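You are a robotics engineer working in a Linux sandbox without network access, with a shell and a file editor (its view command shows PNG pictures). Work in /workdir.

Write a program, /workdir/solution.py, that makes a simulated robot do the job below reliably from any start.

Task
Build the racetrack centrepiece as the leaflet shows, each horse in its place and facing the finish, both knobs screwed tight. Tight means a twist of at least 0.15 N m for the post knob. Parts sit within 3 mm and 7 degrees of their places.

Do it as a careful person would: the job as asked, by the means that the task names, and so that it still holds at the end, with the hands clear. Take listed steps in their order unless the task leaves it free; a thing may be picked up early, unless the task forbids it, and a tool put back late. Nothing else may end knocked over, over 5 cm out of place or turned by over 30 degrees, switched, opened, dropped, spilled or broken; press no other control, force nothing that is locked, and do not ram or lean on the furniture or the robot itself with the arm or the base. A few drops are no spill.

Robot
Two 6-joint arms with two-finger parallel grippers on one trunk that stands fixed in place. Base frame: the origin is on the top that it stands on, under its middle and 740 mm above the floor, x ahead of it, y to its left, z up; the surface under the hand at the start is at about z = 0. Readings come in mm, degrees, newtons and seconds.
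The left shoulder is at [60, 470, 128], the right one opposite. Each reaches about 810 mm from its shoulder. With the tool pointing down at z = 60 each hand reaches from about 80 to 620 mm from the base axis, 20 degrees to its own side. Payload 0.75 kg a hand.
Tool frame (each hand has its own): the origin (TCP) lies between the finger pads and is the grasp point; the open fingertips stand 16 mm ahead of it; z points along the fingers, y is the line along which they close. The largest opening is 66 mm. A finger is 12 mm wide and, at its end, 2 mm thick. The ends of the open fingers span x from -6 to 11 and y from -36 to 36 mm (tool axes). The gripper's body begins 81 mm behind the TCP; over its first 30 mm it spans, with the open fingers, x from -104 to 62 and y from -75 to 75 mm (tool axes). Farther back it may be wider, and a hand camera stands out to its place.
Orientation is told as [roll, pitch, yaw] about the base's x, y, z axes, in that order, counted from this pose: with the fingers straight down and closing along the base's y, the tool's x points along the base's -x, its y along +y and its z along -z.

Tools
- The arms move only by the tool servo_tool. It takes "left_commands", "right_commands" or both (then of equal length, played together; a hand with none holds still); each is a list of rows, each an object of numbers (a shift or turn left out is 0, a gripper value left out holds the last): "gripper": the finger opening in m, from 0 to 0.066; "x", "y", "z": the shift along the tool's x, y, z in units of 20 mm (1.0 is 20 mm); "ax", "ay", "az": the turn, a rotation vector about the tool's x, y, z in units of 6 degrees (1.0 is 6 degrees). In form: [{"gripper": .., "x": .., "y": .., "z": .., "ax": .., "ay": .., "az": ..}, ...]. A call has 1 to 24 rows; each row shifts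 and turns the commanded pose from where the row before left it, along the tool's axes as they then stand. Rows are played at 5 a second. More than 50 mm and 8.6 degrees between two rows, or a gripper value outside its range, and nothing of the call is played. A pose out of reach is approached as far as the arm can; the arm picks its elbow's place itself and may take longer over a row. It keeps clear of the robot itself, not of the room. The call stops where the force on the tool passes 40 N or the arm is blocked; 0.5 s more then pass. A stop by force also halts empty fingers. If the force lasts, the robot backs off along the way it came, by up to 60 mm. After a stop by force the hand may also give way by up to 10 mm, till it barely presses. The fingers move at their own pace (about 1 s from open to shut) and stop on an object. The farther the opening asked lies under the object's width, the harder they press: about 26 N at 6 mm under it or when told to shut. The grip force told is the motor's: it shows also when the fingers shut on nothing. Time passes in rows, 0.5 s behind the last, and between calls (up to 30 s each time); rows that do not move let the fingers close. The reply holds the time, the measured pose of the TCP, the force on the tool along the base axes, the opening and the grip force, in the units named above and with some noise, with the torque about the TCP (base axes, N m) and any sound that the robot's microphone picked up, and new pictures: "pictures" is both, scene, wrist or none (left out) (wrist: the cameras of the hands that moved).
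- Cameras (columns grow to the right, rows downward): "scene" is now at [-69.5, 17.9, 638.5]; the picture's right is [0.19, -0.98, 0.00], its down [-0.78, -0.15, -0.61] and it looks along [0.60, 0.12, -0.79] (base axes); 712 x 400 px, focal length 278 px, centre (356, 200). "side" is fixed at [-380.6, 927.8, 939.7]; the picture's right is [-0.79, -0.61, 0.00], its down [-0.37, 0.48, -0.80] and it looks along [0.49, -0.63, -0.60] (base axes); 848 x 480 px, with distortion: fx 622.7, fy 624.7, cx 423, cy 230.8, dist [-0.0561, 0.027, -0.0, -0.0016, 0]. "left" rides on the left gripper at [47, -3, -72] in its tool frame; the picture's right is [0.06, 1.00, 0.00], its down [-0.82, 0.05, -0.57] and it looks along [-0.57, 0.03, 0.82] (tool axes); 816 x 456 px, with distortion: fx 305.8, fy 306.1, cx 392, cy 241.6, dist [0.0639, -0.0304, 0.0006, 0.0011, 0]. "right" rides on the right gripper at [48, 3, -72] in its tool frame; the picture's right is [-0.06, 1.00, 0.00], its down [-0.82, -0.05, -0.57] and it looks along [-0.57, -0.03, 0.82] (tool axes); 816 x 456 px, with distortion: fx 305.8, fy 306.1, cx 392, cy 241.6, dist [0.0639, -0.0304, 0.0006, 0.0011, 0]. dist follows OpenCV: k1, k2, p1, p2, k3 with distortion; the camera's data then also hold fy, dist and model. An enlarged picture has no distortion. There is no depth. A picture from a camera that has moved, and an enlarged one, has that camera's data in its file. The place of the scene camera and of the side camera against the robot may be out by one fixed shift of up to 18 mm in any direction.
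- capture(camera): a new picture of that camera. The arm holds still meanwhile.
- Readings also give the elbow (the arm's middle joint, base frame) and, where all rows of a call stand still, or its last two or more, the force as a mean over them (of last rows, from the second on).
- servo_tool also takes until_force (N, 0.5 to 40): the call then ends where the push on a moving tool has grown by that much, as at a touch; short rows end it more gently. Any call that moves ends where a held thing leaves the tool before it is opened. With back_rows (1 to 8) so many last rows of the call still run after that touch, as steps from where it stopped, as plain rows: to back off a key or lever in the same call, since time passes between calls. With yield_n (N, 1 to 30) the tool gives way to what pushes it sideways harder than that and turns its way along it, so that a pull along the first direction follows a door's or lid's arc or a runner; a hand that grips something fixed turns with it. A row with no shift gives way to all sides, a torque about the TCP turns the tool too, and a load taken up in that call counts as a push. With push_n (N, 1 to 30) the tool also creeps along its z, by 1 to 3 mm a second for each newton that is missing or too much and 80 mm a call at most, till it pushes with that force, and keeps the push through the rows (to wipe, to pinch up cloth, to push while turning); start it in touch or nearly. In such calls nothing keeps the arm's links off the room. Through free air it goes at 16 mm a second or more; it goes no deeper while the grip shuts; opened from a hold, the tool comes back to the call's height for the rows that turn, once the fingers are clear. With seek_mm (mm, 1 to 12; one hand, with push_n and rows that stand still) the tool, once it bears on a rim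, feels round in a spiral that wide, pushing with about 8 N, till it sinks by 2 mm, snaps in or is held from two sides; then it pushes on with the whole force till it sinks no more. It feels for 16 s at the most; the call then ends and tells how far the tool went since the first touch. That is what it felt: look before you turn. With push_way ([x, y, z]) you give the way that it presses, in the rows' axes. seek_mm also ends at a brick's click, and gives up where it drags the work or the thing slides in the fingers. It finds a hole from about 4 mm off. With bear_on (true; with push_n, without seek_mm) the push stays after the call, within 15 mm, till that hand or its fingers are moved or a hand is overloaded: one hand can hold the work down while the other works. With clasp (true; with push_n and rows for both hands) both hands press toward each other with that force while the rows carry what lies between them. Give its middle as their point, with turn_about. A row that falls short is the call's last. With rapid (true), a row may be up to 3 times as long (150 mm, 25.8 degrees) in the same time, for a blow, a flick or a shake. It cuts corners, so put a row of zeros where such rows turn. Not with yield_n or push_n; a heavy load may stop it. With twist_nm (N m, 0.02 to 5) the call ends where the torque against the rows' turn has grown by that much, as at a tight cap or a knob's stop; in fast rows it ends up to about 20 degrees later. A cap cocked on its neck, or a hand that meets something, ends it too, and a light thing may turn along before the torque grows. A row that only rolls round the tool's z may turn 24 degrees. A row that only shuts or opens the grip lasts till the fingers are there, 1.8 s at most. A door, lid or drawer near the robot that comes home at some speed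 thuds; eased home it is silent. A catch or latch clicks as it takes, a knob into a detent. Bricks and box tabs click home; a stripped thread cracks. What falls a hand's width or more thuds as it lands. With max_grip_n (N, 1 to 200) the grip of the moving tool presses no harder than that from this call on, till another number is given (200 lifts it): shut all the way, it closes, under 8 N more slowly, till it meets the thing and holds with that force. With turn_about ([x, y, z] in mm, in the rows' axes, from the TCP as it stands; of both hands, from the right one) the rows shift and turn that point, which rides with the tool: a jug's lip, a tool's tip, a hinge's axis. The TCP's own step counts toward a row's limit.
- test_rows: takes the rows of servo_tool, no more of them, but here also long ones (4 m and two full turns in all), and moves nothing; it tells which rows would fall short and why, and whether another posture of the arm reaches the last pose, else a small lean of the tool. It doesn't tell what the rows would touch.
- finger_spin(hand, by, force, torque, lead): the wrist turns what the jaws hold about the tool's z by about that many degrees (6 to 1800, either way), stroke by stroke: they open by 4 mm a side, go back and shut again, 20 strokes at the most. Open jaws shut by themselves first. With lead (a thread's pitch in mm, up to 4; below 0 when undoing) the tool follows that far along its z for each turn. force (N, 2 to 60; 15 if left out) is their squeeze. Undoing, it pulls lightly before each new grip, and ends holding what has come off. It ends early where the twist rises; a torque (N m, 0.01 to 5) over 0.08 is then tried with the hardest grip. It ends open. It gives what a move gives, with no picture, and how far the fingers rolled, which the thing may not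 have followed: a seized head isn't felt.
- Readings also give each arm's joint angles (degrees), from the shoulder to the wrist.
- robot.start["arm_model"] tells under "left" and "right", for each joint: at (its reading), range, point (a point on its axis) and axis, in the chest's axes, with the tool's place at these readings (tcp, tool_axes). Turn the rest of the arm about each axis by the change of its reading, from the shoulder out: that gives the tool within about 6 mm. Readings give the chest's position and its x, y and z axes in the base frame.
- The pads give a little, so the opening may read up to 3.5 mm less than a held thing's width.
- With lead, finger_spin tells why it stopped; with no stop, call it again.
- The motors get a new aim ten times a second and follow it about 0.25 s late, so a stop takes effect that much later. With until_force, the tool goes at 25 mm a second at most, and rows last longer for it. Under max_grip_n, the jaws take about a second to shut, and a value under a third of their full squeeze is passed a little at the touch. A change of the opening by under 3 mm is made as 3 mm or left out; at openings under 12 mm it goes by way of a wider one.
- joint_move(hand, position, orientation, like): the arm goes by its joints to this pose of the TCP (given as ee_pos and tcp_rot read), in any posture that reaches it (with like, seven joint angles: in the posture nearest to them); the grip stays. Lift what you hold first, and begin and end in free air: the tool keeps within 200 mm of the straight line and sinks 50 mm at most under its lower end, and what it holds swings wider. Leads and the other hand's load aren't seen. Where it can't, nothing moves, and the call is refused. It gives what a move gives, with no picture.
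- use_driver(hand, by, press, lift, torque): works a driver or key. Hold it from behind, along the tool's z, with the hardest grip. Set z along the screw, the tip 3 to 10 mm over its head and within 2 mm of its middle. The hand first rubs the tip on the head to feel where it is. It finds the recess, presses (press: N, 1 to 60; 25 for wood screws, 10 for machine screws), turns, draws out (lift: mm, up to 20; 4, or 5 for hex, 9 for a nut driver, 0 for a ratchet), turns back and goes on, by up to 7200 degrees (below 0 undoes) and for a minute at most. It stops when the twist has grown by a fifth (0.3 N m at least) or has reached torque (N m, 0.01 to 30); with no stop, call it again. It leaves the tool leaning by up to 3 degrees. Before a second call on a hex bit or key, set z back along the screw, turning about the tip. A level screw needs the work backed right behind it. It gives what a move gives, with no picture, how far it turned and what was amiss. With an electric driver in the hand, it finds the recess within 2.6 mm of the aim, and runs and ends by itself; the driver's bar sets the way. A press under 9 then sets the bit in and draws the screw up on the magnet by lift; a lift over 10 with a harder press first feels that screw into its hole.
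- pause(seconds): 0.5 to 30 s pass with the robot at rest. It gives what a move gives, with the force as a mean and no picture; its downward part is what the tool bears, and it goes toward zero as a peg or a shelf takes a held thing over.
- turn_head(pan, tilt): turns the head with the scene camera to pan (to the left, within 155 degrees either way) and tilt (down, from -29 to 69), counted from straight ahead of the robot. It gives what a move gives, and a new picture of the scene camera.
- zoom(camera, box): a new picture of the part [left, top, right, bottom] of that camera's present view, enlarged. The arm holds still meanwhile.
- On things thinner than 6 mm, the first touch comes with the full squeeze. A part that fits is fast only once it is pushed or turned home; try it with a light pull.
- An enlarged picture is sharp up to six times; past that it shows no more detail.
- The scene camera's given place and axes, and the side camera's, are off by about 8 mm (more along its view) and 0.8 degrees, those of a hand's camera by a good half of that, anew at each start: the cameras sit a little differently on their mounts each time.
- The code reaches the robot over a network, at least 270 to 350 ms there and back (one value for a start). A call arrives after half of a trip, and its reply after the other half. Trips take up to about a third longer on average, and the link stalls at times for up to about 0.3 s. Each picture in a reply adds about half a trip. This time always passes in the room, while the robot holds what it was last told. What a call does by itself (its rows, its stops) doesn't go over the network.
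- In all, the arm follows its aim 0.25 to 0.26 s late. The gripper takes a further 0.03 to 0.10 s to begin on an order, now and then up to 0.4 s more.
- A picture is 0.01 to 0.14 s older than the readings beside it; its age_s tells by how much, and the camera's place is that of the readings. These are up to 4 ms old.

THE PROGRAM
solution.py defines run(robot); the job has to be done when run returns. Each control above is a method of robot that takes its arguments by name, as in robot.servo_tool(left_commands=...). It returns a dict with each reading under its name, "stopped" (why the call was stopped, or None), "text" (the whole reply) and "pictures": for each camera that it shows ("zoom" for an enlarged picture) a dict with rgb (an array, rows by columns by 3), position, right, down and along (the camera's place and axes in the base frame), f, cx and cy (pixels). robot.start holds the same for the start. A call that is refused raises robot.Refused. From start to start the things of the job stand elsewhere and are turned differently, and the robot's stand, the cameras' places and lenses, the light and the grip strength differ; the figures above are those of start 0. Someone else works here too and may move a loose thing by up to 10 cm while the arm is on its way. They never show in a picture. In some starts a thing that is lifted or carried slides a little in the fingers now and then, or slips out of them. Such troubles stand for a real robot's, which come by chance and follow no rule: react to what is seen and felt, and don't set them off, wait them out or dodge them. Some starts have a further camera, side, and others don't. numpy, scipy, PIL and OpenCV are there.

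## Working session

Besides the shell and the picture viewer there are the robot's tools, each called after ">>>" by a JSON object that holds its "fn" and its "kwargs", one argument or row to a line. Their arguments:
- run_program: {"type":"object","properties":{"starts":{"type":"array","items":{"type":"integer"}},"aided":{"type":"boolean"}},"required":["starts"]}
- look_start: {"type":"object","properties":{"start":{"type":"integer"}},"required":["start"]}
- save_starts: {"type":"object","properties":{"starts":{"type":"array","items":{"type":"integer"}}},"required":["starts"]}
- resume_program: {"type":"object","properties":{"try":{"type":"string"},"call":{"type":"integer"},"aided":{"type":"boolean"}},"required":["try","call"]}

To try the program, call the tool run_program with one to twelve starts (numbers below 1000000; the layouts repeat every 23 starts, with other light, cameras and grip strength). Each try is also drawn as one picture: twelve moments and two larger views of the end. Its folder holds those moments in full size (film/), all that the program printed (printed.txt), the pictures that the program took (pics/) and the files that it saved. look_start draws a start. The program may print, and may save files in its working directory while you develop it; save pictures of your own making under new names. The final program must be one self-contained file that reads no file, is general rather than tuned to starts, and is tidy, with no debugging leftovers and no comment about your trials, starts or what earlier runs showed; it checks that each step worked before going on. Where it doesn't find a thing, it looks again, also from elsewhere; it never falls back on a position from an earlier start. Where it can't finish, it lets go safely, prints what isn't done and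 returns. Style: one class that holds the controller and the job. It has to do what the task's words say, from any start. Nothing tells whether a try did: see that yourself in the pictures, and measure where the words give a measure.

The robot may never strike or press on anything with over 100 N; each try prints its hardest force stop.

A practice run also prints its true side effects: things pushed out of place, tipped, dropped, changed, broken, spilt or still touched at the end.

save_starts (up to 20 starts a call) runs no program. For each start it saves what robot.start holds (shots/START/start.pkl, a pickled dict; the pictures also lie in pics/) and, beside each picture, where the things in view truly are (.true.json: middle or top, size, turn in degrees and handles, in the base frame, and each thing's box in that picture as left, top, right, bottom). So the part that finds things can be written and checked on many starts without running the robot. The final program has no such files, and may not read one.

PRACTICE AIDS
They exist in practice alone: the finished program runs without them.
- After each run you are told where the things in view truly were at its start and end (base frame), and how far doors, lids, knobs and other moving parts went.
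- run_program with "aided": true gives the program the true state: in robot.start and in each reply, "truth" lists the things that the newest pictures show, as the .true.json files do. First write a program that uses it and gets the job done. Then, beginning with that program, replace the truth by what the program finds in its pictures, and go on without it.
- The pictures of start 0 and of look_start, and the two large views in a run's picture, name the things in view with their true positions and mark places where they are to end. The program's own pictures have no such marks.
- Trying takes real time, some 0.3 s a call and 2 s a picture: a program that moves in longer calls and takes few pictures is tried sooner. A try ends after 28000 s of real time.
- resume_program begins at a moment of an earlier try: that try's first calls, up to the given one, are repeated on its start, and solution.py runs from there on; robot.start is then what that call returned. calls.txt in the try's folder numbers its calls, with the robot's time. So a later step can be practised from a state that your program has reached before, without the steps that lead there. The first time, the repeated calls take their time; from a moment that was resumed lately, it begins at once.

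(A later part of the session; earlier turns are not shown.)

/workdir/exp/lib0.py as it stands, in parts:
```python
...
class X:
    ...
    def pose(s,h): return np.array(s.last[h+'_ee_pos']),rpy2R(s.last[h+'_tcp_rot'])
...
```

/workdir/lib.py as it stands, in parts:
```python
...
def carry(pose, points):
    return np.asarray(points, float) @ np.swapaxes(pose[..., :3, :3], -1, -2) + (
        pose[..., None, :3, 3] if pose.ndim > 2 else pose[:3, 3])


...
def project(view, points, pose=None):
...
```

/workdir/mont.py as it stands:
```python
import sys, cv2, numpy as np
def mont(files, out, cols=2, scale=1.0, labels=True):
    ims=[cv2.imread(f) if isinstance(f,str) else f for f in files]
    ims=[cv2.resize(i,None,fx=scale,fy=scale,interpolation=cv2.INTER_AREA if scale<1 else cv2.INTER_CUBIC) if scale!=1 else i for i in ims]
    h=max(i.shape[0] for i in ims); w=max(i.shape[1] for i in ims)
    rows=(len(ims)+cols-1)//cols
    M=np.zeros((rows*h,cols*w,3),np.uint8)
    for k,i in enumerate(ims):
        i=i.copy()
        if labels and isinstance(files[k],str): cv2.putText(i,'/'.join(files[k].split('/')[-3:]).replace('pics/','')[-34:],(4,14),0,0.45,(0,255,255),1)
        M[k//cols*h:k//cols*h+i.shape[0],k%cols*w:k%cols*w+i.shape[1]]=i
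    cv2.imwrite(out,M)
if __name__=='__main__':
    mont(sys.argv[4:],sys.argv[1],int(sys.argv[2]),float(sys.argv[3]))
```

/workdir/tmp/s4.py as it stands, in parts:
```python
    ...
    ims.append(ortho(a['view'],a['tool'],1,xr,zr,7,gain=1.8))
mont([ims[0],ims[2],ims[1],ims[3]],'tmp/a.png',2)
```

>>> {"fn": "run_program", "kwargs": {
  "starts": [23,24,25,26,27,28,29,30,31,32,33,34],
  "aided": true
}}

```text
start 23: the program ran to its end; ended at 80 s after 37 calls; force stops 0; side effects: none; picture: runs/007_start23/film.png
truly, at the start (base frame, mm): track fence middle [202.0, 368.0, 30.0], turned -93.0 degrees; track fence middle [252.0, 365.0, 30.0], turned -93.0 degrees; track fence middle [302.0, 362.0, 30.0], turned -93.0 degrees; track fence middle [352.0, 359.0, 30.0], turned -93.0 degrees; red racehorse middle [397.0, -226.0, 38.0], turned -96.0 degrees; blue racehorse middle [298.0, -215.0, 38.0], turned -96.0 degrees; yellow racehorse middle [447.0, -232.0, 38.0], turned -96.0 degrees; purple racehorse middle [348.0, -221.0, 38.0], turned -96.0 degrees; finish post middle [233.0, 467.0, 73.0], turned -93.0 degrees; finish post middle [313.0, 462.0, 73.0], turned -93.0 degrees; finish banner middle [566.0, -274.0, 13.0], turned 85.0 degrees; rose bush middle [253.0, -305.0, 26.0], turned -115.0 degrees; rose bush middle [200.0, -360.0, 26.0], turned -3.0 degrees; podium middle [151.0, -272.0, 16.0], turned -160.0 degrees; gold trophy middle [654.0, 333.0, 21.0], turned 103.0 degrees; post knob middle [506.0, 542.0, 12.0], turned 87.0 degrees
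truly, at the end (base frame, mm): track fence middle [202.0, 368.0, 30.0], turned -93.0 degrees; track fence middle [252.0, 365.0, 30.0], turned -93.0 degrees; track fence middle [302.0, 362.0, 30.0], turned -93.0 degrees; track fence middle [352.0, 359.0, 30.0], turned -93.0 degrees; red racehorse middle [397.0, -226.0, 38.0], turned -96.0 degrees; blue racehorse middle [298.0, -215.0, 38.0], turned -96.0 degrees; yellow racehorse middle [447.0, -232.0, 38.0], turned -96.0 degrees; purple racehorse middle [348.0, -221.0, 38.0], turned -96.0 degrees; finish post middle [233.0, 467.0, 73.0], turned -93.0 degrees; finish post middle [313.0, 462.0, 73.0], turned -93.0 degrees; finish banner middle [566.0, -274.0, 13.0], turned 85.0 degrees; rose bush middle [253.0, -305.0, 26.0], turned -115.0 degrees; rose bush middle [200.0, -360.0, 26.0], turned -3.0 degrees; podium middle [151.0, -272.0, 16.0], turned -160.0 degrees; gold trophy middle [654.0, 333.0, 21.0], turned 103.0 degrees; post knob middle [506.0, 542.0, 12.0], turned 87.0 degrees
15 [347.  -68.   19.1  -0.   -0.  -94.1]

start 24: the program ran to its end; ended at 80 s after 37 calls; force stops 0; side effects: none; picture: runs/007_start24/film.png
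truly, at the start (base frame, mm): track fence middle [234.0, 364.0, 30.0], turned -91.0 degrees; track fence middle [284.0, 362.0, 30.0], turned -91.0 degrees; track fence middle [334.0, 361.0, 30.0], turned -91.0 degrees; track fence middle [384.0, 360.0, 30.0], turned -91.0 degrees; red racehorse middle [422.0, -205.0, 38.0], turned -93.0 degrees; blue racehorse middle [322.0, -199.0, 38.0], turned -93.0 degrees; yellow racehorse middle [472.0, -207.0, 38.0], turned -93.0 degrees; purple racehorse middle [372.0, -202.0, 38.0], turned -93.0 degrees; finish post middle [261.0, 463.0, 73.0], turned -91.0 degrees; finish post middle [341.0, 461.0, 73.0], turned -91.0 degrees; finish banner middle [615.0, -303.0, 13.0], turned -80.0 degrees; rose bush middle [595.0, -368.0, 13.0], turned -128.0 degrees; rose bush middle [115.0, -306.0, 26.0], turned -4.0 degrees; podium middle [223.0, -288.0, 16.0], turned -155.0 degrees; gold trophy middle [503.0, 529.0, 21.0], turned -90.0 degrees; post knob middle [333.0, 552.0, 12.0], turned 21.0 degrees
truly, at the end (base frame, mm): track fence middle [234.0, 364.0, 30.0], turned -91.0 degrees; track fence middle [284.0, 362.0, 30.0], turned -91.0 degrees; track fence middle [334.0, 361.0, 30.0], turned -91.0 degrees; track fence middle [384.0, 360.0, 30.0], turned -91.0 degrees; red racehorse middle [422.0, -205.0, 38.0], turned -93.0 degrees; blue racehorse middle [322.0, -199.0, 38.0], turned -93.0 degrees; yellow racehorse middle [472.0, -207.0, 38.0], turned -93.0 degrees; purple racehorse middle [372.0, -202.0, 38.0], turned -93.0 degrees; finish post middle [261.0, 463.0, 73.0], turned -91.0 degrees; finish post middle [341.0, 461.0, 73.0], turned -91.0 degrees; finish banner middle [615.0, -303.0, 13.0], turned -80.0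 degrees; rose bush middle [595.0, -368.0, 13.0], turned -128.0 degrees; rose bush middle [115.0, -306.0, 26.0], turned -4.0 degrees; podium middle [223.0, -288.0, 16.0], turned -155.0 degrees; gold trophy middle [503.0, 529.0, 21.0], turned -90.0 degrees; post knob middle [333.0, 552.0, 12.0], turned 21.0 degrees
15 [350.2 -48.2  20.   -0.   -0.  -93.6]

start 25: the program ran to its end; ended at 83 s after 37 calls; force stops 0; side effects: none; picture: runs/007_start25/film.png
truly, at the start (base frame, mm): track fence middle [232.0, 270.0, 30.0], turned -92.0 degrees; track fence middle [282.0, 268.0, 30.0], turned -92.0 degrees; track fence middle [332.0, 267.0, 30.0], turned -92.0 degrees; track fence middle [382.0, 265.0, 30.0], turned -92.0 degrees; red racehorse middle [384.0, -281.0, 38.0], turned -96.0 degrees; blue racehorse middle [285.0, -271.0, 38.0], turned -96.0 degrees; yellow racehorse middle [434.0, -286.0, 38.0], turned -96.0 degrees; purple racehorse middle [335.0, -276.0, 38.0], turned -96.0 degrees; finish post middle [260.0, 369.0, 73.0], turned -92.0 degrees; finish post middle [340.0, 367.0, 73.0], turned -92.0 degrees; finish banner middle [573.0, -340.0, 13.0], turned 62.0 degrees; rose bush middle [122.0, -220.0, 26.0], turned 47.0 degrees; rose bush middle [414.0, -501.0, 26.0], turned 170.0 degrees; podium middle [46.0, -282.0, 16.0], turned -98.0 degrees; gold trophy middle [358.0, 455.0, 21.0], turned 6.0 degrees; post knob middle [467.0, 342.0, 12.0], turned 91.0 degrees
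truly, at the end (base frame, mm): track fence middle [232.0, 270.0, 30.0], turned -92.0 degrees; track fence middle [282.0, 268.0, 30.0], turned -92.0 degrees; track fence middle [332.0, 267.0, 30.0], turned -92.0 degrees; track fence middle [382.0, 265.0, 30.0], turned -92.0 degrees; red racehorse middle [384.0, -281.0, 38.0], turned -96.0 degrees; blue racehorse middle [285.0, -271.0, 38.0], turned -96.0 degrees; yellow racehorse middle [434.0, -286.0, 38.0], turned -96.0 degrees; purple racehorse middle [335.0, -276.0, 38.0], turned -96.0 degrees; finish post middle [260.0, 369.0, 73.0], turned -92.0 degrees; finish post middle [340.0, 367.0, 73.0], turned -92.0 degrees; finish banner middle [573.0, -340.0, 13.0], turned 62.0 degrees; rose bush middle [122.0, -220.0, 26.0], turned 47.0 degrees; rose bush middle [414.0, -501.0, 26.0], turned 170.0 degrees; podium middle [46.0, -282.0, 16.0], turned -98.0 degrees; gold trophy middle [358.0, 455.0, 21.0], turned 6.0 degrees; post knob middle [467.0, 342.0, 12.0], turned 91.0 degrees
15 [ 332.8 -148.7   18.8    0.     0.   -86.2]

start 26: the program ran to its end; ended at 79 s after 37 calls; force stops 0; side effects: none; picture: runs/007_start26/film.png
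truly, at the start (base frame, mm): track fence middle [259.0, 501.0, 30.0], turned -87.0 degrees; track fence middle [309.0, 504.0, 30.0], turned -87.0 degrees; track fence middle [359.0, 507.0, 30.0], turned -87.0 degrees; track fence middle [409.0, 510.0, 30.0], turned -87.0 degrees; red racehorse middle [381.0, -65.0, 38.0], turned -85.0 degrees; blue racehorse middle [281.0, -73.0, 38.0], turned -85.0 degrees; yellow racehorse middle [431.0, -61.0, 38.0], turned -85.0 degrees; purple racehorse middle [331.0, -69.0, 38.0], turned -85.0 degrees; finish post middle [279.0, 602.0, 73.0], turned -87.0 degrees; finish post middle [358.0, 607.0, 73.0], turned -87.0 degrees; finish banner middle [610.0, -229.0, 13.0], turned -95.0 degrees; rose bush middle [88.0, -26.0, 26.0], turned 114.0 degrees; rose bush middle [130.0, -190.0, 26.0], turned -144.0 degrees; podium middle [67.0, -212.0, 16.0], turned 81.0 degrees; gold trophy middle [564.0, 530.0, 21.0], turned 5.0 degrees; post knob middle [643.0, 446.0, 12.0], turned -154.0 degrees
truly, at the end (base frame, mm): track fence middle [259.0, 501.0, 30.0], turned -87.0 degrees; track fence middle [309.0, 504.0, 30.0], turned -87.0 degrees; track fence middle [359.0, 507.0, 30.0], turned -87.0 degrees; track fence middle [409.0, 510.0, 30.0], turned -87.0 degrees; red racehorse middle [381.0, -65.0, 38.0], turned -85.0 degrees; blue racehorse middle [281.0, -73.0, 38.0], turned -85.0 degrees; yellow racehorse middle [431.0, -61.0, 38.0], turned -85.0 degrees; purple racehorse middle [331.0, -69.0, 38.0], turned -85.0 degrees; finish post middle [279.0, 602.0, 73.0], turned -87.0 degrees; finish post middle [358.0, 607.0, 73.0], turned -87.0 degrees; finish banner middle [610.0, -229.0, 13.0], turned -95.0 degrees; rose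 bush middle [88.0, -26.0, 26.0], turned 114.0 degrees; rose bush middle [130.0, -190.0, 26.0], turned -144.0 degrees; podium middle [67.0, -212.0, 16.0], turned 81.0 degrees; gold trophy middle [564.0, 530.0, 21.0], turned 5.0 degrees; post knob middle [643.0, 446.0, 12.0], turned -154.0 degrees
15 [357.1  66.7  19.9  -0.   -0.  -93.1]

start 27: the program ran to its end; ended at 86 s after 37 calls; force stops 0; side effects: none; picture: runs/007_start27/film.png
truly, at the start (base frame, mm): track fence middle [230.0, 304.0, 30.0], turned -89.0 degrees; track fence middle [280.0, 305.0, 30.0], turned -89.0 degrees; track fence middle [330.0, 306.0, 30.0], turned -89.0 degrees; track fence middle [380.0, 306.0, 30.0], turned -89.0 degrees; red racehorse middle [352.0, -278.0, 38.0], turned -89.0 degrees; blue racehorse middle [252.0, -280.0, 38.0], turned -89.0 degrees; yellow racehorse middle [402.0, -276.0, 38.0], turned -89.0 degrees; purple racehorse middle [302.0, -279.0, 38.0], turned -89.0 degrees; finish post middle [253.0, 405.0, 73.0], turned -89.0 degrees; finish post middle [333.0, 406.0, 73.0], turned -89.0 degrees; finish banner middle [536.0, -310.0, 13.0], turned 146.0 degrees; rose bush middle [180.0, -353.0, 26.0], turned 95.0 degrees; rose bush middle [542.0, -440.0, 26.0], turned 20.0 degrees; podium middle [312.0, -499.0, 16.0], turned 77.0 degrees; gold trophy middle [550.0, 304.0, 21.0], turned 4.0 degrees; post knob middle [469.0, 279.0, 12.0], turned -57.0 degrees
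truly, at the end (base frame, mm): track fence middle [230.0, 304.0, 30.0], turned -89.0 degrees; track fence middle [280.0, 305.0, 30.0], turned -89.0 degrees; track fence middle [330.0, 306.0, 30.0], turned -89.0 degrees; track fence middle [380.0, 306.0, 30.0], turned -89.0 degrees; red racehorse middle [352.0, -278.0, 38.0], turned -89.0 degrees; blue racehorse middle [252.0, -280.0, 38.0], turned -89.0 degrees; yellow racehorse middle [402.0, -276.0, 38.0], turned -89.0 degrees; purple racehorse middle [302.0, -279.0, 38.0], turned -89.0 degrees; finish post middle [253.0, 405.0, 73.0], turned -89.0 degrees; finish post middle [333.0, 406.0, 73.0], turned -89.0 degrees; finish banner middle [536.0, -310.0, 13.0], turned 146.0 degrees; rose bush middle [180.0, -353.0, 26.0], turned 95.0 degrees; rose bush middle [542.0, -440.0, 26.0], turned 20.0 degrees; podium middle [312.0, -499.0, 16.0], turned 77.0 degrees; gold trophy middle [550.0, 304.0, 21.0], turned 4.0 degrees; post knob middle [469.0, 279.0, 12.0], turned -57.0 degrees
15 [ 331.5 -123.2   19.4    0.     0.   -88.4]

start 28: the program ran to its end; ended at 82 s after 37 calls; force stops 0; side effects: none; picture: runs/007_start28/film.png
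truly, at the start (base frame, mm): track fence middle [202.0, 335.0, 30.0], turned -106.0 degrees; track fence middle [250.0, 321.0, 30.0], turned -106.0 degrees; track fence middle [298.0, 307.0, 30.0], turned -106.0 degrees; track fence middle [346.0, 292.0, 30.0], turned -106.0 degrees; red racehorse middle [313.0, -299.0, 38.0], turned -90.0 degrees; blue racehorse middle [213.0, -299.0, 38.0], turned -90.0 degrees; yellow racehorse middle [363.0, -299.0, 38.0], turned -90.0 degrees; purple racehorse middle [263.0, -299.0, 38.0], turned -90.0 degrees; finish post middle [255.0, 424.0, 73.0], turned -106.0 degrees; finish post middle [331.0, 401.0, 73.0], turned -106.0 degrees; finish banner middle [551.0, -362.0, 13.0], turned -103.0 degrees; rose bush middle [125.0, -138.0, 26.0], turned -33.0 degrees; rose bush middle [405.0, -521.0, 26.0], turned -171.0 degrees; podium middle [358.0, -404.0, 23.0], turned -90.0 degrees; gold trophy middle [459.0, 402.0, 21.0], turned -102.0 degrees; post knob middle [574.0, 404.0, 12.0], turned -146.0 degrees
truly, at the end (base frame, mm): track fence middle [202.0, 335.0, 30.0], turned -106.0 degrees; track fence middle [250.0, 321.0, 30.0], turned -106.0 degrees; track fence middle [298.0, 307.0, 30.0], turned -106.0 degrees; track fence middle [346.0, 292.0, 30.0], turned -106.0 degrees; red racehorse middle [313.0, -299.0, 38.0], turned -90.0 degrees; blue racehorse middle [213.0, -299.0, 38.0], turned -90.0 degrees; yellow racehorse middle [363.0, -299.0, 38.0], turned -90.0 degrees; purple racehorse middle [263.0, -299.0, 38.0], turned -90.0 degrees; finish post middle [255.0, 424.0, 73.0], turned -106.0 degrees; finish post middle [331.0, 401.0, 73.0], turned -106.0 degrees; finish banner middle [551.0, -362.0, 13.0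], turned -103.0 degrees; rose bush middle [125.0, -138.0, 26.0], turned -33.0 degrees; rose bush middle [405.0, -521.0, 26.0], turned -171.0 degrees; podium middle [358.0, -404.0, 23.0], turned -90.0 degrees; gold trophy middle [459.0, 402.0, 21.0], turned -102.0 degrees; post knob middle [574.0, 404.0, 12.0], turned -146.0 degrees
16 [ 357.4 -135.    19.1    0.     0.   -86.6]

start 29: the program ran to its end; ended at 80 s after 37 calls; force stops 0; side effects: none; picture: runs/007_start29/film.png
truly, at the start (base frame, mm): track fence middle [172.0, 322.0, 30.0], turned -125.0 degrees; track fence middle [213.0, 294.0, 30.0], turned -125.0 degrees; track fence middle [254.0, 265.0, 30.0], turned -125.0 degrees; track fence middle [295.0, 236.0, 30.0], turned -125.0 degrees; red racehorse middle [315.0, -324.0, 38.0], turned -92.0 degrees; blue racehorse middle [215.0, -320.0, 38.0], turned -92.0 degrees; yellow racehorse middle [365.0, -326.0, 38.0], turned -92.0 degrees; purple racehorse middle [265.0, -322.0, 38.0], turned -92.0 degrees; finish post middle [250.0, 390.0, 73.0], turned -125.0 degrees; finish post middle [315.0, 344.0, 73.0], turned -125.0 degrees; finish banner middle [578.0, -354.0, 13.0], turned 115.0 degrees; rose bush middle [97.0, -266.0, 26.0], turned 48.0 degrees; rose bush middle [437.0, -307.0, 26.0], turned 124.0 degrees; podium middle [467.0, -391.0, 16.0], turned 17.0 degrees; gold trophy middle [451.0, 443.0, 21.0], turned 110.0 degrees; post knob middle [537.0, 362.0, 12.0], turned 128.0 degrees
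truly, at the end (base frame, mm): track fence middle [172.0, 322.0, 30.0], turned -125.0 degrees; track fence middle [213.0, 294.0, 30.0], turned -125.0 degrees; track fence middle [254.0, 265.0, 30.0], turned -125.0 degrees; track fence middle [295.0, 236.0, 30.0], turned -125.0 degrees; red racehorse middle [315.0, -324.0, 38.0], turned -92.0 degrees; blue racehorse middle [215.0, -320.0, 38.0], turned -92.0 degrees; yellow racehorse middle [365.0, -326.0, 38.0], turned -92.0 degrees; purple racehorse middle [265.0, -322.0, 38.0], turned -92.0 degrees; finish post middle [250.0, 390.0, 73.0], turned -125.0 degrees; finish post middle [315.0, 344.0, 73.0], turned -125.0 degrees; finish banner middle [578.0, -354.0, 13.0], turned 115.0 degrees; rose bush middle [97.0, -266.0, 26.0], turned 48.0 degrees; rose bush middle [437.0, -307.0, 26.0], turned 124.0 degrees; podium middle [467.0, -391.0, 16.0], turned 17.0 degrees; gold trophy middle [451.0, 443.0, 21.0], turned 110.0 degrees; post knob middle [537.0, 362.0, 12.0], turned 128.0 degrees
15 [ 308.  -168.1   19.6   -0.    -0.   -91.6]

start 30: the program ran to its end; ended at 85 s after 37 calls; force stops 0; side effects: none; picture: runs/007_start30/film.png
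truly, at the start (base frame, mm): track fence middle [265.0, 292.0, 30.0], turned -93.0 degrees; track fence middle [315.0, 290.0, 30.0], turned -93.0 degrees; track fence middle [365.0, 288.0, 30.0], turned -93.0 degrees; track fence middle [415.0, 285.0, 30.0], turned -93.0 degrees; red racehorse middle [363.0, -270.0, 38.0], turned -91.0 degrees; blue racehorse middle [264.0, -268.0, 38.0], turned -91.0 degrees; yellow racehorse middle [413.0, -271.0, 38.0], turned -91.0 degrees; purple racehorse middle [313.0, -269.0, 38.0], turned -91.0 degrees; finish post middle [295.0, 391.0, 73.0], turned -93.0 degrees; finish post middle [375.0, 387.0, 73.0], turned -93.0 degrees; finish banner middle [517.0, -337.0, 13.0], turned 111.0 degrees; rose bush middle [35.0, -83.0, 26.0], turned -170.0 degrees; rose bush middle [92.0, -334.0, 26.0], turned 143.0 degrees; podium middle [363.0, -489.0, 16.0], turned 128.0 degrees; gold trophy middle [87.0, 206.0, 21.0], turned -74.0 degrees; post knob middle [548.0, 292.0, 12.0], turned 170.0 degrees
truly, at the end (base frame, mm): track fence middle [265.0, 292.0, 30.0], turned -93.0 degrees; track fence middle [315.0, 290.0, 30.0], turned -93.0 degrees; track fence middle [365.0, 288.0, 30.0], turned -93.0 degrees; track fence middle [415.0, 285.0, 30.0], turned -93.0 degrees; red racehorse middle [363.0, -270.0, 38.0], turned -91.0 degrees; blue racehorse middle [264.0, -268.0, 38.0], turned -91.0 degrees; yellow racehorse middle [413.0, -271.0, 38.0], turned -91.0 degrees; purple racehorse middle [313.0, -269.0, 38.0], turned -91.0 degrees; finish post middle [295.0, 391.0, 73.0], turned -93.0 degrees; finish post middle [375.0, 387.0, 73.0], turned -93.0 degrees; finish banner middle [517.0, -337.0, 13.0], turned 111.0 degrees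; rose bush middle [35.0, -83.0, 26.0], turned -170.0 degrees; rose bush middle [92.0, -334.0, 26.0], turned 143.0 degrees; podium middle [363.0, -489.0, 16.0], turned 128.0 degrees; gold trophy middle [87.0, 206.0, 21.0], turned -74.0 degrees; post knob middle [548.0, 292.0, 12.0], turned 170.0 degrees
15 [ 320.  -132.1   19.7   -0.    -0.   -93.8]

start 31: the program ran to its end; ended at 82 s after 37 calls; force stops 0; side effects: none; picture: runs/007_start31/film.png
truly, at the start (base frame, mm): track fence middle [187.0, 357.0, 30.0], turned -95.0 degrees; track fence middle [237.0, 353.0, 30.0], turned -95.0 degrees; track fence middle [286.0, 349.0, 30.0], turned -95.0 degrees; track fence middle [336.0, 345.0, 30.0], turned -95.0 degrees; red racehorse middle [265.0, -225.0, 38.0], turned -86.0 degrees; blue racehorse middle [165.0, -233.0, 38.0], turned -86.0 degrees; yellow racehorse middle [315.0, -221.0, 38.0], turned -86.0 degrees; purple racehorse middle [215.0, -229.0, 38.0], turned -86.0 degrees; finish post middle [220.0, 454.0, 73.0], turned -95.0 degrees; finish post middle [299.0, 448.0, 73.0], turned -95.0 degrees; finish banner middle [511.0, -332.0, 13.0], turned 6.0 degrees; rose bush middle [548.0, -262.0, 26.0], turned 149.0 degrees; rose bush middle [138.0, -330.0, 26.0], turned 32.0 degrees; podium middle [464.0, -223.0, 16.0], turned -118.0 degrees; gold trophy middle [415.0, 321.0, 21.0], turned -156.0 degrees; post knob middle [203.0, 542.0, 12.0], turned -66.0 degrees
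truly, at the end (base frame, mm): track fence middle [187.0, 357.0, 30.0], turned -95.0 degrees; track fence middle [237.0, 353.0, 30.0], turned -95.0 degrees; track fence middle [286.0, 349.0, 30.0], turned -95.0 degrees; track fence middle [336.0, 345.0, 30.0], turned -95.0 degrees; red racehorse middle [265.0, -225.0, 38.0], turned -86.0 degrees; blue racehorse middle [165.0, -233.0, 38.0], turned -86.0 degrees; yellow racehorse middle [315.0, -221.0, 38.0], turned -86.0 degrees; purple racehorse middle [215.0, -229.0, 38.0], turned -86.0 degrees; finish post middle [220.0, 454.0, 73.0], turned -95.0 degrees; finish post middle [299.0, 448.0, 73.0], turned -95.0 degrees; finish banner middle [511.0, -332.0, 13.0], turned 6.0 degrees; rose bush middle [548.0, -262.0, 26.0], turned 149.0 degrees; rose bush middle [138.0, -330.0, 26.0], turned 32.0 degrees; podium middle [464.0, -223.0, 16.0], turned -118.0 degrees; gold trophy middle [415.0, 321.0, 21.0], turned -156.0 degrees; post knob middle [203.0, 542.0, 12.0], turned -66.0 degrees
15 [251.3 -75.9  18.9   0.    0.  -87.8]

start 32: the program ran to its end; ended at 81 s after 37 calls; force stops 0; side effects: none; picture: runs/007_start32/film.png
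truly, at the start (base frame, mm): track fence middle [208.0, 382.0, 30.0], turned -114.0 degrees; track fence middle [254.0, 361.0, 30.0], turned -114.0 degrees; track fence middle [299.0, 340.0, 30.0], turned -114.0 degrees; track fence middle [345.0, 320.0, 30.0], turned -114.0 degrees; red racehorse middle [347.0, -258.0, 38.0], turned -90.0 degrees; blue racehorse middle [247.0, -258.0, 38.0], turned -90.0 degrees; yellow racehorse middle [397.0, -257.0, 38.0], turned -90.0 degrees; purple racehorse middle [297.0, -258.0, 38.0], turned -90.0 degrees; finish post middle [272.0, 462.0, 73.0], turned -114.0 degrees; finish post middle [345.0, 429.0, 73.0], turned -114.0 degrees; finish banner middle [558.0, -333.0, 13.0], turned -18.0 degrees; rose bush middle [285.0, -462.0, 26.0], turned -163.0 degrees; rose bush middle [533.0, -442.0, 26.0], turned -128.0 degrees; podium middle [132.0, -352.0, 16.0], turned -33.0 degrees; gold trophy middle [516.0, 458.0, 21.0], turned 19.0 degrees; post knob middle [454.0, 280.0, 12.0], turned 117.0 degrees
truly, at the end (base frame, mm): track fence middle [208.0, 382.0, 30.0], turned -114.0 degrees; track fence middle [254.0, 361.0, 30.0], turned -114.0 degrees; track fence middle [299.0, 340.0, 30.0], turned -114.0 degrees; track fence middle [345.0, 320.0, 30.0], turned -114.0 degrees; red racehorse middle [347.0, -258.0, 38.0], turned -90.0 degrees; blue racehorse middle [247.0, -258.0, 38.0], turned -90.0 degrees; yellow racehorse middle [397.0, -257.0, 38.0], turned -90.0 degrees; purple racehorse middle [297.0, -258.0, 38.0], turned -90.0 degrees; finish post middle [272.0, 462.0, 73.0], turned -114.0 degrees; finish post middle [345.0, 429.0, 73.0], turned -114.0 degrees; finish banner middle [558.0, -333.0, 13.0],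 turned -18.0 degrees; rose bush middle [285.0, -462.0, 26.0], turned -163.0 degrees; rose bush middle [533.0, -442.0, 26.0], turned -128.0 degrees; podium middle [132.0, -352.0, 16.0], turned -33.0 degrees; gold trophy middle [516.0, 458.0, 21.0], turned 19.0 degrees; post knob middle [454.0, 280.0, 12.0], turned 117.0 degrees
14 [ 315.5 -122.3   19.9   -0.    -0.   -92. ]

start 33: the program ran to its end; ended at 84 s after 37 calls; force stops 0; side effects: none; picture: runs/007_start33/film.png
truly, at the start (base frame, mm): track fence middle [229.0, 319.0, 30.0], turned -87.0 degrees; track fence middle [279.0, 322.0, 30.0], turned -87.0 degrees; track fence middle [328.0, 325.0, 30.0], turned -87.0 degrees; track fence middle [378.0, 328.0, 30.0], turned -87.0 degrees; red racehorse middle [362.0, -261.0, 38.0], turned -87.0 degrees; blue racehorse middle [262.0, -267.0, 38.0], turned -87.0 degrees; yellow racehorse middle [412.0, -258.0, 38.0], turned -87.0 degrees; purple racehorse middle [312.0, -264.0, 38.0], turned -87.0 degrees; finish post middle [248.0, 420.0, 73.0], turned -87.0 degrees; finish post middle [328.0, 425.0, 73.0], turned -87.0 degrees; finish banner middle [617.0, -368.0, 13.0], turned 128.0 degrees; rose bush middle [340.0, -528.0, 13.0], turned -159.0 degrees; rose bush middle [197.0, -234.0, 26.0], turned 123.0 degrees; podium middle [506.0, -298.0, 16.0], turned -96.0 degrees; gold trophy middle [524.0, 265.0, 21.0], turned 41.0 degrees; post knob middle [108.0, 246.0, 12.0], turned 176.0 degrees
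truly, at the end (base frame, mm): track fence middle [229.0, 319.0, 30.0], turned -87.0 degrees; track fence middle [279.0, 322.0, 30.0], turned -87.0 degrees; track fence middle [328.0, 325.0, 30.0], turned -87.0 degrees; track fence middle [378.0, 328.0, 30.0], turned -87.0 degrees; red racehorse middle [362.0, -261.0, 38.0], turned -87.0 degrees; blue racehorse middle [262.0, -267.0, 38.0], turned -87.0 degrees; yellow racehorse middle [412.0, -258.0, 38.0], turned -87.0 degrees; purple racehorse middle [312.0, -264.0, 38.0], turned -87.0 degrees; finish post middle [248.0, 420.0, 73.0], turned -87.0 degrees; finish post middle [328.0, 425.0, 73.0], turned -87.0 degrees; finish banner middle [617.0, -368.0, 13.0], turned 128.0 degrees; rose bush middle [340.0, -528.0, 13.0], turned -159.0 degrees; rose bush middle [197.0, -234.0, 26.0], turned 123.0 degrees; podium middle [506.0, -298.0, 16.0], turned -96.0 degrees; gold trophy middle [524.0, 265.0, 21.0], turned 41.0 degrees; post knob middle [108.0, 246.0, 12.0], turned 176.0 degrees
15 [ 331.4 -110.8   20.2    0.     0.   -87. ]

start 34: the program ran to its end; ended at 3 s after 2 calls; force stops 0; side effects: none; picture: runs/007_start34/film.png
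truly, at the start (base frame, mm): track fence middle [364.0, 471.0, 30.0], turned -99.0 degrees; track fence middle [413.0, 463.0, 30.0], turned -99.0 degrees; track fence middle [462.0, 455.0, 30.0], turned -99.0 degrees; track fence middle [512.0, 447.0, 30.0], turned -99.0 degrees; red racehorse middle [364.0, -119.0, 38.0], turned -94.0 degrees; blue racehorse middle [264.0, -112.0, 38.0], turned -94.0 degrees; yellow racehorse middle [413.0, -122.0, 38.0], turned -94.0 degrees; purple racehorse middle [314.0, -116.0, 38.0], turned -94.0 degrees; finish post middle [405.0, 566.0, 73.0], turned -99.0 degrees; finish post middle [483.0, 553.0, 73.0], turned -99.0 degrees; finish banner middle [546.0, -257.0, 13.0], turned -132.0 degrees; rose bush middle [252.0, -302.0, 26.0], turned -41.0 degrees; rose bush middle [337.0, -299.0, 13.0], turned 24.0 degrees; podium middle [568.0, -131.0, 16.0], turned -12.0 degrees; gold trophy middle [491.0, 670.0, 21.0], turned 31.0 degrees; post knob middle [258.0, 394.0, 12.0], turned 51.0 degrees
truly, at the end (base frame, mm): track fence middle [364.0, 471.0, 30.0], turned -99.0 degrees; track fence middle [413.0, 463.0, 30.0], turned -99.0 degrees; track fence middle [462.0, 455.0, 30.0], turned -99.0 degrees; track fence middle [512.0, 447.0, 30.0], turned -99.0 degrees; red racehorse middle [364.0, -119.0, 38.0], turned -94.0 degrees; blue racehorse middle [264.0, -112.0, 38.0], turned -94.0 degrees; yellow racehorse middle [413.0, -122.0, 38.0], turned -94.0 degrees; purple racehorse middle [314.0, -116.0, 38.0], turned -94.0 degrees; finish post middle [405.0, 566.0, 73.0], turned -99.0 degrees; finish post middle [483.0, 553.0, 73.0], turned -99.0 degrees; finish banner middle [546.0, -257.0, 13.0], turned -132.0 degrees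; rose bush middle [252.0, -302.0, 26.0], turned -41.0 degrees; rose bush middle [337.0, -299.0, 13.0], turned 24.0 degrees; podium middle [568.0, -131.0, 16.0], turned -12.0 degrees; gold trophy middle [491.0, 670.0, 21.0], turned 31.0 degrees; post knob middle [258.0, 394.0, 12.0], turned 51.0 degrees
  r = _umath_linalg.det(a, signature=signature)
CRASH ~~^^^^^^^^^^^^^^^^^^^^^^^^
    raise LinAlgError("SVD did not converge")
numpy.linalg.LinAlgError: SVD did not converge
```

```bash
cd /workdir
cat > tmp/sv.py <<'E'
import sys,pickle,cv2,json,glob; sys.path.insert(0,'.')
from lib import *
from mont import mont
np.set_printoptions(precision=2,suppress=True,linewidth=200)
def stitch(over,tiles,k=3):
    H,W=over.rgb.shape[:2]
    v=Record(rgb=np.zeros((H*k,W*k,3),np.uint8),pose=over.pose,focal=over.focal*k,centre=(over.centre+.5)*k-.5,dist=over.dist)
    for t in tiles:
        s=v.focal/t.focal; M=np.c_[np.diag(s),v.centre-s*t.centre]
        cv2.warpAffine(t.rgb,M,(W*k,H*k),v.rgb,cv2.INTER_LINEAR,cv2.BORDER_TRANSPARENT)
    return v
def load(s):
    d=pickle.load(open(f'runs/007_start{s}/v_survey.pkl','rb')); d['big']=stitch(d['view'],d['tiles']); return d
def truth(s):
    T={}
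    for f in glob.glob(f'shots/{s%23}/pics/*.true.json'):
        for t in json.load(open(f))['things']: T[(t['name'],tuple(t['centre']))]=t
    return list(T.values())
def top(v,B,xr,yr,s,z,grid=100):
    U,V=np.meshgrid(np.arange(xr[0],xr[1],1/s),np.arange(yr[1],yr[0],-1/s))
    P=np.stack([U,V,0*U+z],-1); uv=project(v,carry(B,P.reshape(-1,3))).reshape(U.shape+(2,)).astype(np.float32)
    im=cv2.remap(v.rgb[:,:,::-1],uv,None,cv2.INTER_LINEAR).copy()
    for x in range(int(np.ceil(xr[0]/grid))*grid,int(xr[1]),grid):
        X=int((x-xr[0])*s); im[:,X]=im[:,X]*0.6+np.array([100,100,0]); cv2.putText(im,str(x),(X+1,10),0,.33,(0,255,255),1)
    for y in range(int(np.ceil(yr[0]/grid))*grid,int(yr[1]),grid):
        Y=min(int((yr[1]-y)*s),im.shape[0]-1); im[Y]=im[Y]*0.6+np.array([100,100,0]); cv2.putText(im,str(y),(1,Y-1),0,.33,(0,255,255),1)
    return im
if __name__=='__main__':
    ims=[]
    for s in (23,25,26,28,29,31):
        d=load(s); print(s,d['view'].rgb.shape,[(t.rgb.shape,t.focal,t.centre) for t in d['tiles'][:2]])
        ims.append(top(d['big'],d['board'],(-900,750),(-480,480),0.6,-19))
    mont(ims,'tmp/a.png',2)
E
python3 tmp/sv.py
```

```text
23 (400, 712, 3) [((400, 712, 3), array([930.5, 930.5]), array([1069. ,  600.3])), ((400, 712, 3), array([926.6, 926.6]), array([355.5, 597.8]))]
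25 (400, 712, 3) [((400, 712, 3), array([726.9, 726.9]), array([1069. ,  600.3])), ((400, 712, 3), array([723.8, 723.8]), array([355.5, 597.8]))]
26 (400, 712, 3) [((400, 712, 3), array([852.2, 852.2]), array([1069. ,  600.3])), ((400, 712, 3), array([848.6, 848.6]), array([355.5, 597.8]))]
28 (400, 712, 3) [((400, 712, 3), array([860.8, 860.8]), array([1069. ,  600.3])), ((400, 712, 3), array([857.2, 857.2]), array([355.5, 597.8]))]
29 (400, 712, 3) [((400, 712, 3), array([939.1, 939.1]), array([1069. ,  600.3])), ((400, 712, 3), array([935.2, 935.2]), array([355.5, 597.8]))]
31 (400, 712, 3) [((400, 712, 3), array([797.4, 797.4]), array([1069. ,  600.3])), ((400, 712, 3), array([794., 794.]), array([355.5, 597.8]))]
```

View /workdir/tmp/a.png

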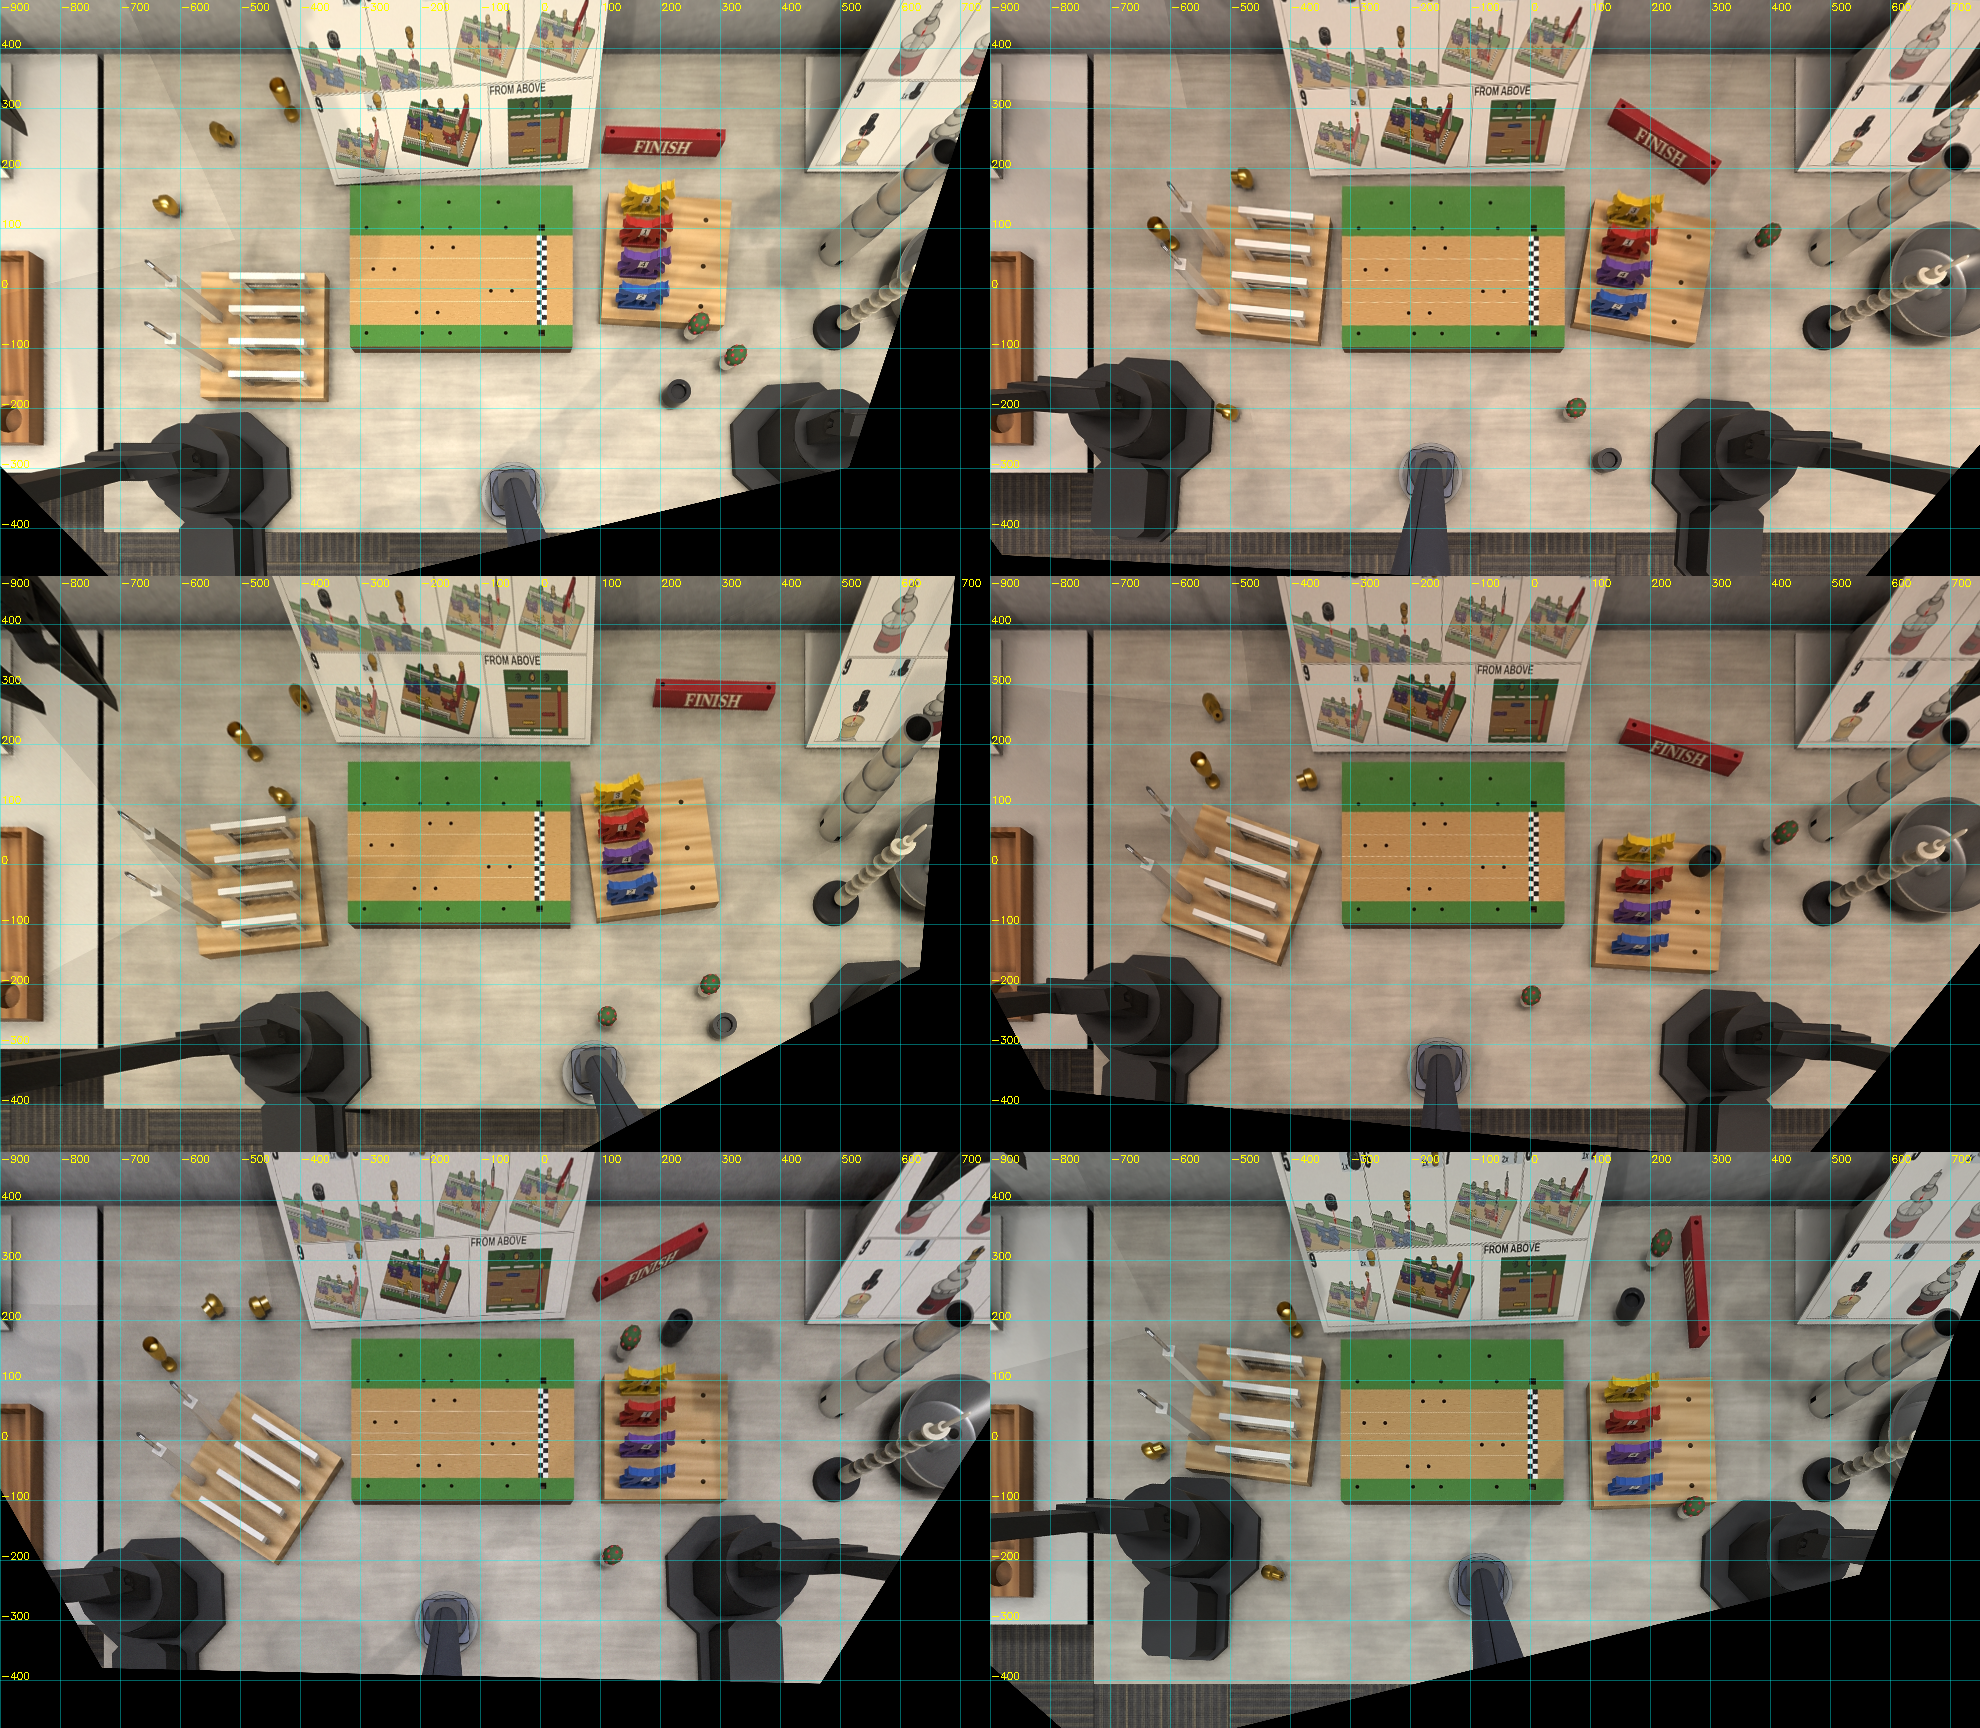

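```bash
cd /workdir
python3 - <<'E'
import numpy as np,pickle,sys
sys.path.insert(0,'.')
from lib import *
np.set_printoptions(precision=1,suppress=True,linewidth=200)
P=np.array([(-19.9,-22.6),(-12.2,-16.6),(-5.5,-15.5),(-0.8,-13.3),(11,-12.2),(14,-11.6),(20,-12.2),(34.5,-21.3),(39,-21.5),(38.7,-23.6),(43.5,-22.8),(48.3,-27.2),(49,-21),(56,-12.3),(57.5,-9.6),(55,-6.1),(50.5,-6.6),(44.5,-11.5),(41,-11.6),(37.5,-6.3),(36.6,-1.6),(42.7,.3),(55.6,10),(53.8,13.5),(40.8,5.3),(35.5,5),(38.4,11.4),(29,17.8),(26.2,14.6),(32,10.6),(28,6),(6.3,7.5),(4.5,9.8),(-2,12),(-6.2,18.3),(-10.1,17.3),(-6.1,10),(-1.3,6.8),(-1.7,4.6),(-11,6.1),(-18,11.8),(-21,9),(-12.8,1.4),(-7.2,.3),(-4.7,-4.3),(-5,-8),(-13,-6.8),(-21.9,-11.3),(-18.7,-14.3),(-13,19.2),(48.3,19.9),(-13,25.3),(48.3,26)])
x=(P[:,0]-.4)/1.024+.4-17.15; z=25-((P[:,1]-.7)/1.024+.7)+.0113*x; x=x+0.0113*(-z)
print([(float(round(a*2)/2),float(round(b*2)/2)) for a,b in zip(x,z)])
st=pickle.load(open('runs/007_start23/state_cal.pkl','rb')); print(st['arm']['left'].limits, st['arm']['left'].bend)
sys.path.insert(0,'tmp'); from sv import *
for s in (23,25,26,29,31):
    d=load(s); B=d['board']; c={23:(-45,-343),25:(-167,-312),26:(90,-345),29:(-158,-303),31:(-83,-245)}[s]
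    print(carry(B,(*c,-19)), d['view'].pose[:3,3])
E
```

```text
[(-37.0, 46.5), (-29.5, 41.0), (-23.0, 40.0), (-18.5, 38.0), (-7.0, 37.0), (-4.0, 36.5), (2.0, 37.0), (16.0, 46.0), (20.5, 46.0), (20.0, 48.5), (25.0, 47.5), (29.5, 52.0), (30.0, 46.0), (37.0, 37.5), (38.5, 35.0), (36.0, 31.5), (32.0, 32.0), (26.0, 36.5), (22.5, 36.5), (19.0, 31.5), (18.5, 27.0), (24.5, 25.0), (37.0, 15.5), (35.5, 12.0), (22.5, 20.0), (17.5, 20.5), (20.0, 14.0), (11.0, 7.5), (8.5, 11.0), (14.0, 15.0), (10.0, 19.0), (-11.0, 17.5), (-13.0, 15.5), (-19.0, 13.0), (-23.5, 7.0), (-27.0, 8.0), (-23.5, 15.0), (-18.5, 18.0), (-19.0, 20.5), (-28.0, 18.5), (-35.0, 13.0), (-38.0, 16.0), (-30.0, 23.5), (-24.5, 24.5), (-22.0, 29.0), (-22.5, 32.5), (-30.0, 31.5), (-39.0, 35.5), (-36.0, 38.5), (-30.0, 6.0), (30.0, 6.0), (-30.0, 0.0), (30.0, 0.0)]
[[-175. -104.    2. -175. -105. -175.]
 [ 175.   70.  178.  175.  126.  175.]] 11.223731569269589
[8.07 1.2  0.15] [-73.8   24.65 610.35]
[10.36 -2.93 -0.19] [-78.62  -4.82 616.64]
[ 7.72 -4.41  0.92] [-89.72  35.91 634.24]
[ 9.53 -1.73  0.63] [-71.76 -14.29 624.66]
[ 3.27 -2.32 -0.12] [-78.78  22.09 606.28]
```

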